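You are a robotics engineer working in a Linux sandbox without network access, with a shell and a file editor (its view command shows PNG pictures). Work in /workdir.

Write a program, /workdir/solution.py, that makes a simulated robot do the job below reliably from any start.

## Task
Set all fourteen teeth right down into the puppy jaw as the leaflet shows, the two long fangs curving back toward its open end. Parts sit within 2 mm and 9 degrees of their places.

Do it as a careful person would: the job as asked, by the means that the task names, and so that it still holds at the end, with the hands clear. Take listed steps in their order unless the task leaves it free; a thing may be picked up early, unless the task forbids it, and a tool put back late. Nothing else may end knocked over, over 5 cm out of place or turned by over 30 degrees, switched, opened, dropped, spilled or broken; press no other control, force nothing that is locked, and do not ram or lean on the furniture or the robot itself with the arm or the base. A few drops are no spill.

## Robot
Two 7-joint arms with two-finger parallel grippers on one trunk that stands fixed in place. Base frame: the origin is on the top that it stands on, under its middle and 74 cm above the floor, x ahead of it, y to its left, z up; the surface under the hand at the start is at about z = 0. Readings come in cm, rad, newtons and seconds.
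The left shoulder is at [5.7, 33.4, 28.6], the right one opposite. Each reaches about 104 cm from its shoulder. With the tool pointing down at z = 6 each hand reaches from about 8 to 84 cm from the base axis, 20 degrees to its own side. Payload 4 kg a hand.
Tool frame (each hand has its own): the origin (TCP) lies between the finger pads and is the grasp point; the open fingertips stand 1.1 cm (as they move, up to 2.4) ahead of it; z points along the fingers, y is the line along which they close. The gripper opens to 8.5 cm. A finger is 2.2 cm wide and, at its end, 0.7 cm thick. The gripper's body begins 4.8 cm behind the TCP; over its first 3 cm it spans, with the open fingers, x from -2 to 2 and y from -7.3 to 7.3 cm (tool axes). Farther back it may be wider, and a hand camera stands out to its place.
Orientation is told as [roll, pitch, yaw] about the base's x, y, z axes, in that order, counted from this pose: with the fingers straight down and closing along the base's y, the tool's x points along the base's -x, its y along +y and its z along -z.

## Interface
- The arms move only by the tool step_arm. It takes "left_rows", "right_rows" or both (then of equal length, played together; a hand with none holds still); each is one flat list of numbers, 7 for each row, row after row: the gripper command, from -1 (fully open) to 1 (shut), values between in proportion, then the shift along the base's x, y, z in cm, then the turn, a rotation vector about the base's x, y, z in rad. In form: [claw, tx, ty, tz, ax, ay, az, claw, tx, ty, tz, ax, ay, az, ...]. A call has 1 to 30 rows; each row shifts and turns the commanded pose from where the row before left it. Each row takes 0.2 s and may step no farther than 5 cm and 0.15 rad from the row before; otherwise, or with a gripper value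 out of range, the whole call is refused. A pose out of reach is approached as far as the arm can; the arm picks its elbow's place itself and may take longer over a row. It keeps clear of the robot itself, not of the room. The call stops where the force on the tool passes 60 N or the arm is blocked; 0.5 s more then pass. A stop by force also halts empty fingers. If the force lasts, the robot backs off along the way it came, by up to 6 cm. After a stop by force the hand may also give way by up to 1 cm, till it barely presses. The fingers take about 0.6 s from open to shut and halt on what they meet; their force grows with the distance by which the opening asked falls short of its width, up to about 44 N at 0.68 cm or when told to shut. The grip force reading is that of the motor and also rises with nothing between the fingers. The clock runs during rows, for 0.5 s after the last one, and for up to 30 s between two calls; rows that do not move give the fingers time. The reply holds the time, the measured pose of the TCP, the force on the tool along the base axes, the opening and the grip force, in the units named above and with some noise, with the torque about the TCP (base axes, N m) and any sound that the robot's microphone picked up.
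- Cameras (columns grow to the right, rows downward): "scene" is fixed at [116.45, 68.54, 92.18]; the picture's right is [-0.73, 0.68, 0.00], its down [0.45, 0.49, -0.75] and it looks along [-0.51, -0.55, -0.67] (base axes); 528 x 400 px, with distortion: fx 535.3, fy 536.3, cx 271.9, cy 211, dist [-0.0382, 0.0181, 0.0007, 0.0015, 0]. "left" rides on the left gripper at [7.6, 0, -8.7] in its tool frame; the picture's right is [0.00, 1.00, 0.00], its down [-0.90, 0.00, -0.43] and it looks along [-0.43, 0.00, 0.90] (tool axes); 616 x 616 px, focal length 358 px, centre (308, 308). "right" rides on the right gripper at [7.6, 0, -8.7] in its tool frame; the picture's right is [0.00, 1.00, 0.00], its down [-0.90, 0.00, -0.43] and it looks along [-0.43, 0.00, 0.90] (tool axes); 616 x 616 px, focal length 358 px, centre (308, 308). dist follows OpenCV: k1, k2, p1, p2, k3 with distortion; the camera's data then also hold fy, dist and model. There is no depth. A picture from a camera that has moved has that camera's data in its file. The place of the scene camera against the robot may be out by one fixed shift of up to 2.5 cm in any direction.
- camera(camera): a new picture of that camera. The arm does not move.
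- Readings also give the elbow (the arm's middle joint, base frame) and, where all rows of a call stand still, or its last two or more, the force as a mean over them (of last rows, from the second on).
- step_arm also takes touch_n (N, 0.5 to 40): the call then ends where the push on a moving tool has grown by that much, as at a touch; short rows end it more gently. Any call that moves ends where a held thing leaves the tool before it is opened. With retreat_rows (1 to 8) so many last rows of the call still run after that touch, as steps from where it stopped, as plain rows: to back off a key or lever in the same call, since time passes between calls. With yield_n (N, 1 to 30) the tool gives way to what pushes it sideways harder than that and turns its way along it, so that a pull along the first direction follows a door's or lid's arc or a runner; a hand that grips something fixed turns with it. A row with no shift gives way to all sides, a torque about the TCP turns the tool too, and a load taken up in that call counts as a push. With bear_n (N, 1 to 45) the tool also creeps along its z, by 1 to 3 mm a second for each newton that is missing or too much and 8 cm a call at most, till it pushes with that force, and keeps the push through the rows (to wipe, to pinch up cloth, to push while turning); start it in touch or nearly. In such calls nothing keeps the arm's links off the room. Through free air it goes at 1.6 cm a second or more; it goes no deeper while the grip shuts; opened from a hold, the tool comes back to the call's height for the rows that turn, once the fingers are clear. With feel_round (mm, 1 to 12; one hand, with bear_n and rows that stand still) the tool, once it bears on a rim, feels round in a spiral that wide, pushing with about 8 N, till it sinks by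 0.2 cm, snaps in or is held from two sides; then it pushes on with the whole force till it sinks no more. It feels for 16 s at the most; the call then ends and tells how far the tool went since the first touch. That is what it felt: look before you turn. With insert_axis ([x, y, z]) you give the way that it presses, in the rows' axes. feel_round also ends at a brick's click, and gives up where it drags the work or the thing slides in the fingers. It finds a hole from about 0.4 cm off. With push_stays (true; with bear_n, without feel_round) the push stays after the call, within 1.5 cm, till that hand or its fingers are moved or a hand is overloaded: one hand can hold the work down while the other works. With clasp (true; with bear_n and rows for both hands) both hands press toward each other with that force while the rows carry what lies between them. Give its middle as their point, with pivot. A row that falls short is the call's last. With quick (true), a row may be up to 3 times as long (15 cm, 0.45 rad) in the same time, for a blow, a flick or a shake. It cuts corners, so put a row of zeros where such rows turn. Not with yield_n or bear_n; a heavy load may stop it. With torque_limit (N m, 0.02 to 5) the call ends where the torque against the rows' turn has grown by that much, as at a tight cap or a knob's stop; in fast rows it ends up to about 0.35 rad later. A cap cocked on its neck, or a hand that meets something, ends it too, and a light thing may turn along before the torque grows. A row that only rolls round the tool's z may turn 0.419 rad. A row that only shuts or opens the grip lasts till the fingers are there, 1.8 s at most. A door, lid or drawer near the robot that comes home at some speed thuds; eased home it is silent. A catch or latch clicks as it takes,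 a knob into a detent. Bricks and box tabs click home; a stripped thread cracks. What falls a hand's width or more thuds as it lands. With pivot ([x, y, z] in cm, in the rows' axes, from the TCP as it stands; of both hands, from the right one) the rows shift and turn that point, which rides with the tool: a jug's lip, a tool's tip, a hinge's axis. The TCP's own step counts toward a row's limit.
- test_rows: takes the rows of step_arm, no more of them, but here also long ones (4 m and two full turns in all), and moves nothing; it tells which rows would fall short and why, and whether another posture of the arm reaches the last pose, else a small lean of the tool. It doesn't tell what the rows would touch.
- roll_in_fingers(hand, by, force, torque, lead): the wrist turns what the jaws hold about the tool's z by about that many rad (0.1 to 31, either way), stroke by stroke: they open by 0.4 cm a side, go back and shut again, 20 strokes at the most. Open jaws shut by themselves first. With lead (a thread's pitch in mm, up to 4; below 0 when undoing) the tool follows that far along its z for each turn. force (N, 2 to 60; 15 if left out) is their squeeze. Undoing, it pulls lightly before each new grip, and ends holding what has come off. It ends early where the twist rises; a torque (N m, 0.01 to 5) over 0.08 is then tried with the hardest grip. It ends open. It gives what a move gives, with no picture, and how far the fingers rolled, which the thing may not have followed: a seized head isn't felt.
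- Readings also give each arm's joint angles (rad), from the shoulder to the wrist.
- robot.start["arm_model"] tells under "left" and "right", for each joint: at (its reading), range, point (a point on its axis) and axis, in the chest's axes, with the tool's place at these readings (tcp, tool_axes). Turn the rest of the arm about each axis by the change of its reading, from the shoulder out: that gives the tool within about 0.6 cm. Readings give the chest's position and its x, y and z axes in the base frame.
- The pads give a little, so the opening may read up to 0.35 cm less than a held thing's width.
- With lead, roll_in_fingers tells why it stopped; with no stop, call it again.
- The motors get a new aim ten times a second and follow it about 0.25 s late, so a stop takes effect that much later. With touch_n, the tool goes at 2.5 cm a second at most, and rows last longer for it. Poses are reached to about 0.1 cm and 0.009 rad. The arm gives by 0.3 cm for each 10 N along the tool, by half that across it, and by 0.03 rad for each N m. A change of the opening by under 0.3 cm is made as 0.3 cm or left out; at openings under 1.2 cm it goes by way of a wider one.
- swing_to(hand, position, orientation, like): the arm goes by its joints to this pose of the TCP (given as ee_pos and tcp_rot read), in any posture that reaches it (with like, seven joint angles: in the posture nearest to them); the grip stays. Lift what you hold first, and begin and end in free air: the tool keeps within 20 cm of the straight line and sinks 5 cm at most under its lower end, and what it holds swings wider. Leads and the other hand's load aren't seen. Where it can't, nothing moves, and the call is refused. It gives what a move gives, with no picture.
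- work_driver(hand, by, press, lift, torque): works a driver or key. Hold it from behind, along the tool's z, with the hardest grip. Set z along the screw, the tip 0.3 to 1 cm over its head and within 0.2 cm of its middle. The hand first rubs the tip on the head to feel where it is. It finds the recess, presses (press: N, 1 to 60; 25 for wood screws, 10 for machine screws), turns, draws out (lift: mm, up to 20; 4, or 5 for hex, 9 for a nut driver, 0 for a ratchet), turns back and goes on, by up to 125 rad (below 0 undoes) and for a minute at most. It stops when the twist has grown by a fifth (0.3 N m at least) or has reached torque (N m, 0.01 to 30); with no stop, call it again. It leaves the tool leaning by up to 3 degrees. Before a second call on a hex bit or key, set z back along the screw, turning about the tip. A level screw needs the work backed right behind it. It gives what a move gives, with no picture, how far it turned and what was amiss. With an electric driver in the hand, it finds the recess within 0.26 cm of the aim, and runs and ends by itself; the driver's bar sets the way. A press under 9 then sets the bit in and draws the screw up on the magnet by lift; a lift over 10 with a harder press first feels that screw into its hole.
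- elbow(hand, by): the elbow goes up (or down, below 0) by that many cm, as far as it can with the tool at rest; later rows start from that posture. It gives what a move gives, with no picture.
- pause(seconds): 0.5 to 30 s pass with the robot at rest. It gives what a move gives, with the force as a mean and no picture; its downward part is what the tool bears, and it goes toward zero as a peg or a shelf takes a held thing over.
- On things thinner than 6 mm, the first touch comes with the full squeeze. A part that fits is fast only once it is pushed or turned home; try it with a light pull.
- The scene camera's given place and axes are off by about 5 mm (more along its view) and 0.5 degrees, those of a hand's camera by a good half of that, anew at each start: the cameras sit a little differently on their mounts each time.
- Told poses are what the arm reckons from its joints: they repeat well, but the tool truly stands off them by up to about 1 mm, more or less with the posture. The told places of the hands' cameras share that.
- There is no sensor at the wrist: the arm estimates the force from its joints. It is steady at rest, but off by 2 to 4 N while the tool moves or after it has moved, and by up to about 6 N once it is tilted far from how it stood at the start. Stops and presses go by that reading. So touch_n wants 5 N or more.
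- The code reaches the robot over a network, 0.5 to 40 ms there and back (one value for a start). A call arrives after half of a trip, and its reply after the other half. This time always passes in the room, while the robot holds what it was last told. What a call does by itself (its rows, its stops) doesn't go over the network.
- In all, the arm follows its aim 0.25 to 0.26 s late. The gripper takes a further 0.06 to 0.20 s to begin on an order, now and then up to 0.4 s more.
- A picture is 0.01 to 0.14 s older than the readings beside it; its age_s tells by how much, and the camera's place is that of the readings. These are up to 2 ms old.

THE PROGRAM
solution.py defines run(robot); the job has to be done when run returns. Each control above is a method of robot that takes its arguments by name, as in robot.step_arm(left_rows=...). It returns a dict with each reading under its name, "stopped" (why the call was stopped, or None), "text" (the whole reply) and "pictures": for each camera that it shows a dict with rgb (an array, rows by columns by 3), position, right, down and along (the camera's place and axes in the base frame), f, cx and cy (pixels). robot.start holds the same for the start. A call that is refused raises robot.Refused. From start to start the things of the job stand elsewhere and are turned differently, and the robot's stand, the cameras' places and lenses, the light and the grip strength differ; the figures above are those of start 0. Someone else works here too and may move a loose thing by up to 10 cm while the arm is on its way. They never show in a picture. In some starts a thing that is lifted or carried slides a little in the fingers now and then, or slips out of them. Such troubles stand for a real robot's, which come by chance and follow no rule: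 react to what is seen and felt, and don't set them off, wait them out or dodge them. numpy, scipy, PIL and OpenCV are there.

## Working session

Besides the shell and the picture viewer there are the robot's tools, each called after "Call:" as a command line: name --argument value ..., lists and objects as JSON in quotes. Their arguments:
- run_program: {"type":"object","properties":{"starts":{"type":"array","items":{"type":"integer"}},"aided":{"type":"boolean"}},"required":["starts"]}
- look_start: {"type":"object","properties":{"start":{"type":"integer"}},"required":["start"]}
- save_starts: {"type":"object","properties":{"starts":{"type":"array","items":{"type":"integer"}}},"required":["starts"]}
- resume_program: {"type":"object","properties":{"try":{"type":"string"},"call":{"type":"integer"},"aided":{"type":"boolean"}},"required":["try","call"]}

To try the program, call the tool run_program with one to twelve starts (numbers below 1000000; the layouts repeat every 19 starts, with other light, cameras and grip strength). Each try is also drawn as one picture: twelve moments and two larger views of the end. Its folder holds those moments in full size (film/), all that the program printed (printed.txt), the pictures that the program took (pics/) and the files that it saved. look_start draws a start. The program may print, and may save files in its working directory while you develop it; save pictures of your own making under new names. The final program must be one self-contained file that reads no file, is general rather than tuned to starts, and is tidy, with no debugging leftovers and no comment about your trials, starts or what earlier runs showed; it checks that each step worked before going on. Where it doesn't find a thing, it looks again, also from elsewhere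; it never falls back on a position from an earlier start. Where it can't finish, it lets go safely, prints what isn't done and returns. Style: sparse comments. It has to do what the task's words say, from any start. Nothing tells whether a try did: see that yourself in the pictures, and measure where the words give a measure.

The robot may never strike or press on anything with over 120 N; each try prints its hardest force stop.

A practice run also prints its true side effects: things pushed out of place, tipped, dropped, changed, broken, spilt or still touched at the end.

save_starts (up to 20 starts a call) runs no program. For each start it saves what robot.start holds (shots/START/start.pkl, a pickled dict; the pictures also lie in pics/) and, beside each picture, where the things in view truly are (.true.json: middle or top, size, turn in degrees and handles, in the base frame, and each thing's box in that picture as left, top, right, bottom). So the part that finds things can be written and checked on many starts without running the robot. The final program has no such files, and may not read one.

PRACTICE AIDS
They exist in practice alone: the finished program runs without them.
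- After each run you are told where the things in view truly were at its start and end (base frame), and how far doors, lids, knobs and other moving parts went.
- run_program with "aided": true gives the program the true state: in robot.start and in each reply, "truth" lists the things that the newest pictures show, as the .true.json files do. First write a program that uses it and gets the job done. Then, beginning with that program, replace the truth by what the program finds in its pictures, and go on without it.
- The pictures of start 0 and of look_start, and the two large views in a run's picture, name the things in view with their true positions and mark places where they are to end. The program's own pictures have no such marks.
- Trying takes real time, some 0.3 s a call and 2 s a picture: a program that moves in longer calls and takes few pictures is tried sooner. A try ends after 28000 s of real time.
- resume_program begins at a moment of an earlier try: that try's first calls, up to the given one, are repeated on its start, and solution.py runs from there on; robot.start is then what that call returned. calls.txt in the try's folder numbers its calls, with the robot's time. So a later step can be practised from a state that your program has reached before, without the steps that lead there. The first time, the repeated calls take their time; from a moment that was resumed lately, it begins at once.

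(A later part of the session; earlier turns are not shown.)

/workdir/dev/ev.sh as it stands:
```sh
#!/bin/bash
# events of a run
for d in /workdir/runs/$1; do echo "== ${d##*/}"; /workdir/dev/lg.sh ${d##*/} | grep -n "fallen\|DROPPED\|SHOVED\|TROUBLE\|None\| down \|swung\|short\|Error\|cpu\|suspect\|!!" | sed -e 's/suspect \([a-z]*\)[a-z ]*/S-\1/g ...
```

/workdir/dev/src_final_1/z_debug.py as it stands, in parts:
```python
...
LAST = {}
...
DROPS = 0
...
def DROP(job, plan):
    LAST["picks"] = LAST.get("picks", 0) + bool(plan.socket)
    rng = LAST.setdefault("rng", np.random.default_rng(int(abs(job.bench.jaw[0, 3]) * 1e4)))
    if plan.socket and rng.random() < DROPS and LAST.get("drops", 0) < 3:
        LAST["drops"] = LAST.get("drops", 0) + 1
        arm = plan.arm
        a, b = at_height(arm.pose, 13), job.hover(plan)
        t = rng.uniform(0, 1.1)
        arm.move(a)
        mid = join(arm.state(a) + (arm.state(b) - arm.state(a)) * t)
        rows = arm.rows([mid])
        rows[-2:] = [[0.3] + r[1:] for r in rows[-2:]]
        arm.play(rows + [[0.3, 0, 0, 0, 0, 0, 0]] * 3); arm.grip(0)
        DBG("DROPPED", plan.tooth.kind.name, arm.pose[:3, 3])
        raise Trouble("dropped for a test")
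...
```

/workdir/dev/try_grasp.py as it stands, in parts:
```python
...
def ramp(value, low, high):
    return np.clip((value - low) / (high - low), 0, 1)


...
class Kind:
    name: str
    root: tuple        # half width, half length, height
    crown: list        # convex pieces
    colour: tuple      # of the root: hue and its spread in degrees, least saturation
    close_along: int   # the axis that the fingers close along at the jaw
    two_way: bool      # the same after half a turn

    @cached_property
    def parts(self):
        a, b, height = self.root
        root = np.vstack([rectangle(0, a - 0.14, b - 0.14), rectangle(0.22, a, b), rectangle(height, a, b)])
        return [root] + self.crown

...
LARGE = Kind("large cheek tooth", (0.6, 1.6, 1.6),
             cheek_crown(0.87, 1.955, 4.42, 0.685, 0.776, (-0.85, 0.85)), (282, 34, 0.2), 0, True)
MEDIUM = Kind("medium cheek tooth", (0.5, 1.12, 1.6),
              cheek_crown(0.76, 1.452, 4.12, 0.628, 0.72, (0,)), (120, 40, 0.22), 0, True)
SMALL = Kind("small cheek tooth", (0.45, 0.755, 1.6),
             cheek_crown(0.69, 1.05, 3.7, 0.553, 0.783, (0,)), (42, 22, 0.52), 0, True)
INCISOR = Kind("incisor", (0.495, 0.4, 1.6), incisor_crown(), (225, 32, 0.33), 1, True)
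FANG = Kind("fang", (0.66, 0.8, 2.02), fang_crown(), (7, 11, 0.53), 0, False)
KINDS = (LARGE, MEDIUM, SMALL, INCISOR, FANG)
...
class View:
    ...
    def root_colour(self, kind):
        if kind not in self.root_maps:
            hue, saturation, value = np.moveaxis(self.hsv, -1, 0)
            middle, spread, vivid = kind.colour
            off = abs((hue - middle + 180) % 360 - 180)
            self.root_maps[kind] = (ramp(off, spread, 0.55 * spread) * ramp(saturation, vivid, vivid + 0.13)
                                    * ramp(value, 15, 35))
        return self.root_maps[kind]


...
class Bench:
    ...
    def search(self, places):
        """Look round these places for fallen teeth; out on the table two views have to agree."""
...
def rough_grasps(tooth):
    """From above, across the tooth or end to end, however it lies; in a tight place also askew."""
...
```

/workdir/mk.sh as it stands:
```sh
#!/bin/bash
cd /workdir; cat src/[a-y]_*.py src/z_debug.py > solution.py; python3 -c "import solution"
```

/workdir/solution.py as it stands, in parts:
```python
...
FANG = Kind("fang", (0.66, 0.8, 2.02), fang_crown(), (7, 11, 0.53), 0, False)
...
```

View /workdir/dev/u3.png

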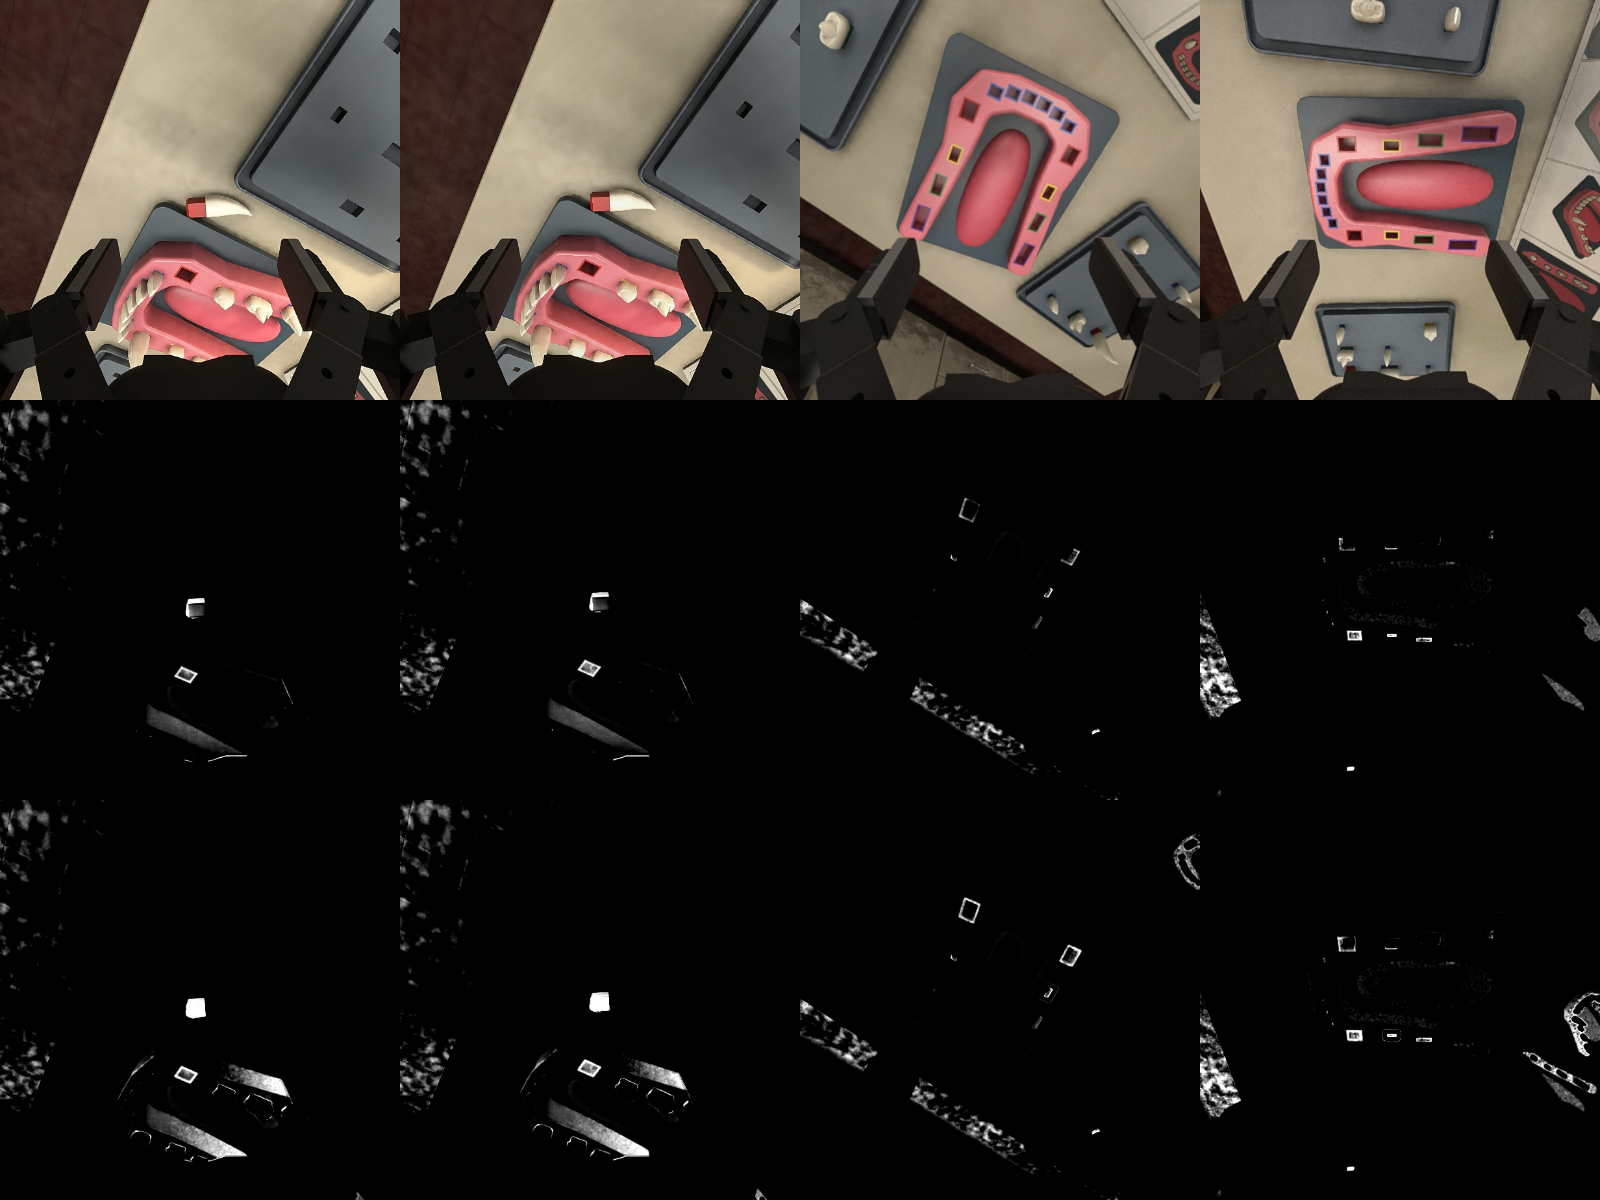

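```bash
cd /workdir && grep -H "fallen" runs/0{18,19,2,3}*/log.txt | sed 's/\[view [0-9]*\]//g' | awk '{$1=$1};1' | cut -c1-150 | tail -70
```

```text
runs/022_start21/log.txt: fallen large cheek tooth [38.07 37.67 3.81] [-0. -0. 1.] 2.80 0.93
runs/022_start21/log.txt: fallen medium cheek tooth [ 43.4 -13.44 3.71] [ 0. -0. 1.] 2.16 0.98
runs/022_start21/log.txt: fallen medium cheek tooth [ 43.37 -13.45 3.68] [ 0. -0. 1.] 2.11 0.97
runs/022_start5/log.txt: fallen incisor [62.87 14.53 1.99] [ 0.09 1. -0. ] 2.63 0.87
runs/022_start5/log.txt: fallen incisor [50.22 8.89 2.17] [-0.04 1. -0. ] 2.90 0.91
runs/022_start5/log.txt: fallen incisor [45.75 14.97 3.41] [ 0. -0. 1.] 1.56 0.95
runs/022_start5/log.txt: fallen incisor [47.18 12.75 3.32] [-0.09 -0.08 0.99] -2.36 0.28
runs/022_start5/log.txt: fallen incisor [45.76 14.98 3.43] [-0. -0. 1.] 1.59 0.97
runs/022_start5/log.txt: fallen incisor [51.25 15.2 0.64] [-1. -0.07 0.03] 1.55 0.88
runs/022_start5/log.txt: fallen incisor [51.24 15.19 0.68] [-1. -0.06 0.03] 1.73 0.86
runs/022_start5/log.txt: fallen incisor [75.56 28.05 0.71] [-0.98 -0.22 0.01] 2.27 0.77
runs/022_start5/log.txt: fallen incisor [51.25 15.19 0.64] [-1. -0.07 0.03] 1.92 0.91
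runs/022_start5/log.txt: fallen incisor [75.54 28.05 0.72] [-0.98 -0.21 -0. ] 2.09 0.76
runs/022_start5/log.txt: fallen incisor [51.24 15.19 0.64] [-1. -0.07 0.03] 1.70 0.91
runs/022_start5/log.txt: fallen incisor [75.54 28.04 0.7 ] [-0.98 -0.21 0. ] 2.10 0.80
runs/022_start5/log.txt: fallen incisor [51.25 15.2 0.68] [1. 0.08 0.02] 1.82 0.91
runs/022_start5/log.txt: fallen incisor [75.54 28.05 0.7 ] [-0.98 -0.21 -0. ] 2.07 0.75
runs/022_start5/log.txt: fallen incisor [49.82 8.99 2.21] [1. 0.06 0.03] 2.79 0.94
runs/022_start5/log.txt: fallen incisor [50. 8.88 3.42] [-0. -0. 1.] 1.53 0.96
runs/022_start5/log.txt: fallen incisor [75.55 28.05 0.66] [-0.98 -0.21 0. ] 2.11 0.77
runs/022_start5/log.txt: fallen incisor [75.53 28.04 0.65] [-0.98 -0.21 0.01] 2.21 0.79
runs/022_start5/log.txt: fallen incisor [75.53 28.04 0.68] [ 0.98 0.22 -0. ] 2.14 0.80
runs/022_start5/log.txt: fallen incisor [75.54 28.05 0.71] [-0.98 -0.21 -0.01] 2.01 0.73
runs/022_start5/log.txt: fallen incisor [75.53 28.04 0.67] [-0.98 -0.21 -0.01] 2.08 0.80
runs/022_start5/log.txt: fallen incisor [75.55 28.05 0.68] [-0.98 -0.18 0. ] 2.16 0.80
runs/022_start5/log.txt: fallen incisor [75.54 28.04 0.7 ] [-0.98 -0.21 -0. ] 2.13 0.78
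runs/022_start5/log.txt: fallen incisor [75.53 28.05 0.71] [-0.98 -0.17 0. ] 2.24 0.79
runs/022_start5/log.txt: fallen incisor [75.53 28.04 0.69] [-0.98 -0.18 0.02] 2.13 0.72
runs/022_start5/log.txt: fallen incisor [75.54 28.03 0.69] [-0.98 -0.21 0. ] 2.07 0.74
runs/022_start5/log.txt: fallen incisor [75.53 28.05 0.71] [-0.98 -0.21 -0.01] 1.98 0.74
runs/022_start5/log.txt: fallen incisor [75.55 28.04 0.72] [-0.98 -0.19 -0. ] 2.08 0.78
runs/022_start6/log.txt: fallen large cheek tooth [49.4 5.35 3.62] [ 0. -0.01 1. ] 0.99 0.83
runs/022_start6/log.txt: fallen large cheek tooth [48.96 5.66 3.58] [0.1 0. 0.99] -2.25 0.47
runs/022_start6/log.txt: fallen large cheek tooth [49.75 6.87 3.56] [0.12 0.07 0.99] -2.82 0.45
runs/022_start6/log.txt: fallen large cheek tooth [48.72 5.29 6.67] [-0.01 -0.01 1. ] -5.36 0.27
runs/022_start6/log.txt: fallen large cheek tooth [49.4 5.34 3.6 ] [-0.01 -0.01 1. ] 0.95 0.86
runs/022_start6/log.txt: fallen large cheek tooth [49.38 6.39 3.75] [-0.05 0.01 1. ] -2.58 0.40
runs/022_start6/log.txt: fallen large cheek tooth [48.8 6.39 6.61] [-0.02 -0.02 1. ] -5.18 0.37
runs/022_start6/log.txt: fallen large cheek tooth [48.64 6.34 6.72] [-0.01 0.16 0.99] -5.26 0.32
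runs/022_start6/log.txt: fallen large cheek tooth [49.21 5.68 3.84] [0.01 0.01 1. ] -1.53 0.45
runs/022_start6/log.txt: fallen large cheek tooth [49.4 5.35 3.59] [0. 0. 1.] 1.09 0.85
runs/022_start6/log.txt: fallen large cheek tooth [48.95 5.68 3.57] [0.1 0. 1. ] -2.27 0.44
runs/022_start6/log.txt: fallen large cheek tooth [49.4 5.34 3.62] [ 0.01 -0. 1. ] 0.86 0.85
runs/022_start6/log.txt: fallen large cheek tooth [48.94 5.75 3.64] [ 0.06 -0.01 1. ] -2.46 0.45
runs/022_start6/log.txt: fallen large cheek tooth [49.44 6.54 3.84] [-0.04 0.09 1. ] -2.98 0.41
runs/022_start6/log.txt: fallen large cheek tooth [48.68 6.42 6.68] [-0.06 -0.02 1. ] -5.23 0.33
runs/022_start6/log.txt: fallen large cheek tooth [48.81 5.38 6.7 ] [-0.02 0.04 1. ] -5.05 0.33
runs/022_start6/log.txt: fallen large cheek tooth [48.62 6.26 6.58] [-0.05 0.04 1. ] -5.28 0.32
runs/022_start6/log.txt: fallen large cheek tooth [48.59 6.23 6.72] [0.03 0.09 1. ] -5.31 0.31
runs/022_start6/log.txt: fallen medium cheek tooth [53.65 -0.09 0.75] [-0.99 0.02 0.15] 4.97 0.90
runs/022_start6/log.txt: fallen large cheek tooth [49.25 5.89 3.59] [-0.03 -0.07 1. ] -1.90 0.45
runs/022_start6/log.txt: fallen large cheek tooth [48.68 6.64 3.32] [-0.02 0.02 1. ] -4.52 0.38
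runs/022_start6/log.txt: fallen medium cheek tooth [55.35 -7.45 2.38] [-0.99 0.01 0.15] 5.37 0.92
runs/022_start6/log.txt: fallen medium cheek tooth [55.51 -7.47 3.66] [-0. -0.01 1. ] 2.57 0.93
runs/022_start6/log.txt: fallen medium cheek tooth [ 54.22 -10.91 2.33] [0.99 0.02 0.14] 5.51 0.92
runs/022_start6/log.txt: fallen large cheek tooth [48.81 6.35 3.41] [ 0.01 -0.02 1. ] -4.24 0.39
runs/022_start6/log.txt: fallen medium cheek tooth [ 53.13 -15.36 3.66] [ 0. -0. 1.] 2.43 0.96
runs/022_start6/log.txt: fallen large cheek tooth [49.64 6.72 3.64] [0.06 0.07 1. ] -2.79 0.46
runs/022_start6/log.txt: fallen large cheek tooth [49.39 5.35 3.64] [-0.01 -0. 1. ] 0.92 0.84
runs/022_start6/log.txt: fallen large cheek tooth [48.95 5.71 3.6 ] [ 0.12 -0.04 0.99] -2.42 0.46
runs/022_start6/log.txt: fallen large cheek tooth [48.63 6.44 3.46] [ 0.02 -0.09 1. ] -4.56 0.38
runs/022_start6/log.txt: fallen large cheek tooth [48.63 6.31 6.66] [0.01 0.05 1. ] -5.35 0.33
runs/022_start6/log.txt: fallen large cheek tooth [49.38 5.36 3.61] [-0. -0. 1.] 0.64 0.80
runs/022_start6/log.txt: fallen large cheek tooth [55.33 -7.26 3.82] [-0. 0. 1.] 3.31 0.95
runs/022_start8/log.txt: fallen small cheek tooth [ 52.19 -14.9 2.28] [-0.98 -0.12 0.15] 4.14 0.91
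runs/022_start8/log.txt: fallen small cheek tooth [ 47.98 -14.4 3.43] [-0.01 -0. 1. ] 1.71 0.91
runs/022_start8/log.txt: fallen incisor [60.77 16.24 0.68] [-1. -0.06 0.02] 1.41 0.86
runs/022_start8/log.txt: fallen incisor [58.42 28.83 3.52] [0.01 0. 1. ] 1.60 0.96
runs/032_start7/log.txt: fallen large cheek tooth [ 46.41 -16.72 3.79] [-0. -0. 1.] 2.97 0.96
runs/032_start7/log.txt: fallen large cheek tooth [ 46.4 -16.71 3.79] [-0. 0. 1.] 2.99 0.95
```

```bash
cd /workdir && cp -r src dev/src_final_2 && python3 - <<'EOF'
import re
def sub(f,a,b):
    t=open(f).read(); assert t.count(a)==1,(f,a,t.count(a)); open(f,'w').write(t.replace(a,b))
A='src/a_shapes.py'
sub(A,"    colour: tuple      # of the root: hue and its spread in degrees, least saturation\n",
      "    colours: list      # of the root: hue and its spread in degrees, least saturation and brightness\n")
sub(A,"(282, 34, 0.2), 0, True)","[(282, 34, 0.2, 15)], 0, True)")
sub(A,"(120, 40, 0.22), 0, True)","[(120, 40, 0.22, 15)], 0, True)")
sub(A,"(42, 22, 0.52), 0, True)","[(42, 22, 0.52, 15)], 0, True)")
sub(A,"(225, 32, 0.33), 1, True)","[(225, 32, 0.33, 15)], 1, True)")
sub(A,"(7, 11, 0.53), 0, False)","[(7, 11, 0.53, 15), (5, 5.5, 0.38, 100)], 0, False)")
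sub('src/b_vision.py','''            middle, spread, vivid = kind.colour
            off = abs((hue - middle + 180) % 360 - 180)
            self.root_maps[kind] = (ramp(off, spread, 0.55 * spread) * ramp(saturation, vivid, vivid + 0.13)
                                    * ramp(value, 15, 35))
''','''            self.root_maps[kind] = np.max([
                ramp(abs((hue - middle + 180) % 360 - 180), spread, 0.55 * spread)
                * ramp(saturation, vivid, vivid + 0.13) * ramp(value, bright, bright + 20)
                for middle, spread, vivid, bright in kind.colours], axis=0)
''')
new=re.search(r'def rough_grasps.*?(?=\n\n\ndef )',open('dev/try_grasp.py').read(),re.S).group(0)
old=re.search(r'def rough_grasps.*?(?=\n\n\ndef )',open('src/e_plan.py').read(),re.S).group(0)
sub('src/e_plan.py',old,new)
EOF
python3 dev/final.py && cp solution.py dev/cand_3.py && cp dev/final_2.py solution.py && awk 'length>120' dev/cand_3.py; (time python3 dev/q3.py dev/cand_3.py) 2>&1 | cut -c1-220
```

```text
gains [0.99 1.   0.98]
('427', '431', '434') [59.3 -3.6  0.9] like 6.04 [  3.83   0.56 146.6    0.97] [  4.26   0.57 209.69   0.99] [  5.92   0.48 212.71   0.57]
   found [59.3  -3.6   0.91] aimed at [59.41 -4.57  1.  ]
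('458', '461', '464') [59.29 -3.62  0.9 ] like 6.09 [  3.97   0.54 146.45   0.97] [  4.32   0.57 205.1    0.98] [  5.85   0.48 201.5    0.6 ]
   found [59.29 -3.61  0.89] aimed at [59.4 -3.8  1. ]
('488', '491', '494') [59.3  -3.61  0.91] like 6.14 [  4.05   0.54 155.46   0.98] [  4.29   0.56 216.79   0.98] [  5.78   0.48 218.79   0.59]
   found [59.3  -3.62  0.92] aimed at [59.45 -3.8   1.  ]
('517', '521', '524') [59.31 -3.62  0.94] like 5.94 [  4.1    0.54 149.16   0.96] [  4.3    0.56 204.11   0.97] [  5.89   0.48 227.74   0.57]
   found [59.3  -3.62  0.94] aimed at [59.41 -3.76  1.  ]
('548', '551', '555') [59.3  -3.61  0.94] like 6.03 [  4.08   0.54 148.36   0.97] [  4.3    0.56 206.96   0.97] [  5.75   0.49 218.74   0.61]
   found [59.31 -3.61  0.94] aimed at [59.46 -3.78  1.  ]
('578', '581', '585') [59.29 -3.6   0.91] like 6.05 [  4.13   0.53 156.29   0.98] [  4.32   0.56 212.86   0.98] [  5.86   0.48 218.36   0.58]
   found [59.29 -3.6   0.91] aimed at [59.47 -3.82  1.  ]
('621', '624', '627') [59.3  -3.61  0.94] like 6.13 [  3.95   0.54 154.19   0.98] [  4.36   0.56 203.27   0.97] [  5.75   0.48 210.66   0.61]
   found [59.3  -3.61  0.94] aimed at [59.36 -3.67  1.  ]
1 takes 0 plans 0 chosen None 1.2s
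2 takes 50 plans 400 chosen ('right', array([56.91, -5.39,  2.65, -0.02, -0.02, -2.3 ])) 10.3s
1 takes 0 plans 0 chosen None 1.1s
2 takes 50 plans 400 chosen ('right', array([56.86, -5.37,  2.64, -0.04, -0.04, -2.31])) 11.1s
1 takes 0 plans 0 chosen None 1.2s
2 takes 50 plans 400 chosen ('right', array([56.87, -5.37,  2.65, -0.03, -0.04, -2.31])) 11.0s
1 takes 0 plans 0 chosen None 1.1s
2 takes 50 plans 400 chosen ('right', array([56.88, -5.38,  2.69, -0.03, -0.03, -2.31])) 10.4s
1 takes 0 plans 0 chosen None 1.2s
2 takes 50 plans 400 chosen ('right', array([56.9 , -5.39,  2.68, -0.02, -0.03, -2.3 ])) 10.5s
1 takes 0 plans 0 chosen None 1.2s
2 takes 50 plans 400 chosen ('right', array([56.87, -5.36,  2.65, -0.03, -0.04, -2.3 ])) 11.1s
1 takes 0 plans 0 chosen None 1.2s
2 takes 50 plans 400 chosen ('right', array([56.87, -5.37,  2.69, -0.04, -0.04, -2.31])) 11.0s

real	2m2.791s
user	2m3.579s
sys	0m0.749s
```

```bash
cd /workdir && ./mk.sh && cat dev/ev2.sh && grep -n "^DROPS\|^SHOVES\|^INJECT" solution.py
```

```text
#!/bin/bash
/workdir/dev/ev.sh "$1" 3000 | awk '/would fall short/{k=substr($0,index($0,"(row")+8,40); if(k==p){next}; p=k} {print}' | cut -c1-170
1859:INJECT = 0
1875:DROPS = 0
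1876:SHOVES = 0
```

Call:
run_program --starts '[20000]' --aided true

```text
start 20000: the program ran to its end; ended at 539 s after 370 calls; force stops 0; side effects: none; picture: runs/035_start20000/film.png
truly, at the start (base frame, cm): puppy jaw middle [50.6, 7.6, 2.2], turned 90.0 degrees; incisor tooth middle [45.9, -23.8, 2.6], turned 91.0 degrees; incisor tooth middle [38.2, -11.9, 2.6], turned 91.0 degrees; incisor tooth middle [53.3, -17.6, 2.6], turned 91.0 degrees; canine tooth middle [38.2, -17.9, 4.1], turned 91.0 degrees; small cheek tooth middle [53.4, -23.6, 2.6], turned 91.0 degrees; medium cheek tooth middle [45.7, -11.8, 2.8], turned 91.0 degrees; large cheek tooth middle [45.8, -17.8, 2.9], turned 91.0 degrees; incisor tooth middle [55.6, 27.4, 2.6], turned 86.0 degrees; incisor tooth middle [48.6, 33.9, 2.6], turned 86.0 degrees; incisor tooth middle [41.5, 40.5, 2.6], turned 86.0 degrees; canine tooth middle [56.3, 39.4, 4.1], turned 86.0 degrees; small cheek tooth middle [40.7, 28.5, 2.6], turned 86.0 degrees; medium cheek tooth middle [56.0, 33.4, 2.8], turned 86.0 degrees; large cheek tooth middle [49.0, 39.9, 2.9], turned 86.0 degrees; puppy jaw parts tray middle [45.8, -17.8, 0.8], turned 91.0 degrees
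truly, at the end (base frame, cm): puppy jaw middle [50.6, 7.6, 2.2], turned 90.0 degrees; incisor tooth middle [59.7, 11.5, 4.7], turned 90.0 degrees; incisor tooth middle [59.7, 3.7, 4.7], turned 90.0 degrees; incisor tooth middle [60.2, 10.0, 4.7], turned 90.0 degrees; canine tooth middle [57.0, 2.0, 5.8], turned 90.0 degrees; small cheek tooth middle [52.6, 2.1, 4.7], turned 90.0 degrees; medium cheek tooth middle [48.6, 1.5, 4.9], turned 90.0 degrees; large cheek tooth middle [43.7, 0.8, 5.0], turned 90.0 degrees; incisor tooth middle [60.3, 5.3, 4.7], turned 90.0 degrees; incisor tooth middle [60.5, 6.9, 4.7], turned 90.0 degrees; incisor tooth middle [60.5, 8.4, 4.7], turned 90.0 degrees; canine tooth middle [57.0, 13.2, 5.8], turned 91.0 degrees; small cheek tooth middle [52.6, 13.1, 4.7], turned 90.0 degrees; medium cheek tooth middle [48.5, 13.7, 4.9], turned 90.0 degrees; large cheek tooth middle [43.7, 14.4, 5.0], turned 91.0 degrees; teal t-shirt middle [46.6, -54.6, 4.6], its own corners (two of the hem, then the upper outer ends) [[50.9, -44.8, 0.2], [49.0, -48.0, 0.1], [42.6, -45.0, 3.0], [44.1, -45.0, 0.4]], the middle of its top edge [44.5, -60.5, 7.9], 13% lying open
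```

```bash
cd /workdir && cp dev/final_2.py solution.py; dev/ev2.sh '035_start20000' | tail -40; grep -n "^fang" -A14 runs/035_start20000/log.txt | cut -c1-190 | tail -70
```

```text
== 035_start20000
134:cpu 24 s, 61 views
128:fang left 5.60 [56.45 39.43  5.38  0.   -0.01  3.07] [57.21 13.26  7.11 -0.    0.   -3.14] 458.10
129-[view 51]  tooth [56.51 39.41  0.68] [-0.   -0.02 -0.  ] 86.21 1.00
130-  grip 1.85 1.83 [-1.5 -0.4  0.7]
131-[view 52]  held 1.85 [ 0.05 -0.02  0.09] [ 0.15 -0.16  0.23] 0.83
132-     truth-est [-0.13 -0.04 -0.1 ]  jaw 12 of 2 + 10 [50.5   7.64  4.39] 90.11
133-  in [ 0.02 -0.01  0.07] [-3.  -0.2  4.4] 1.85
134-[view 53]  jaw 12 of 1 + 11 [50.51  7.66  4.41] 90.04
135-  seated 0.07 0.91 0.98
136:fang left -5.60 [ 38.33 -17.9    5.38   0.    -0.01  -3.12] [57.22  2.07  7.08 -0.    0.   -3.14] 488.30
137-[view 54]  tooth [ 38.39 -17.83   0.68] [ 0.02  0.05 -0.  ] 91.31 0.99
138-  grip 1.85 1.83 [-0.6 -1.5 -0.3]
139-[view 55]  held 1.85 [-0.1  -0.01  0.02] [-0.1   0.03  0.02] 0.89
140-     truth-est [-0.05  0.02  0.05]  jaw 12 of 1 + 11 [50.47  7.62  4.41] 90.04
141-  in [ 0.01 -0.03 -0.03] [-2.3  0.9  4. ] 1.85
142-[view 56]  jaw 12 of 0 + 12 [50.5   7.59  4.4 ] 90.11
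143-  seated -0.00 0.98 1.00
144-[view 57]
145-[view 58]
146-[view 59]
147-[view 60]  jaw 14 of 0 + 14 [50.55  7.65  4.4 ] 90.17
148-  jaw 14 of 0 + 14 [50.53  7.61  4.45] 90.11
149-  jaw 13 of 0 + 13 [50.5   7.59  4.43] 90.09
150-  jaw 14 of 0 + 14 [50.49  7.64  4.45] 90.03
```

```bash
cd /workdir && python3 - <<'EOF'
f='src/z_debug.py'; t=open(f).read()
a='''    if plan.socket and rng.random() < DROPS and LAST.get("drops", 0) < 3:
        LAST["drops"] = LAST.get("drops", 0) + 1
'''
b='''    key = "drops fang" if plan.tooth.kind is FANG else "drops"
    if plan.socket and rng.random() < DROPS * (6 if plan.tooth.kind is FANG else 1) and LAST.get(key, 0) < 1:
        LAST[key] = LAST.get(key, 0) + 1
'''
assert a in t; open(f,'w').write(t.replace(a,b))
EOF
./mk.sh && sed -i 's/^DROPS = 0$/DROPS = 0.15/' solution.py && grep -n "^DROPS" solution.py
```

```text
1875:DROPS = 0.15
```

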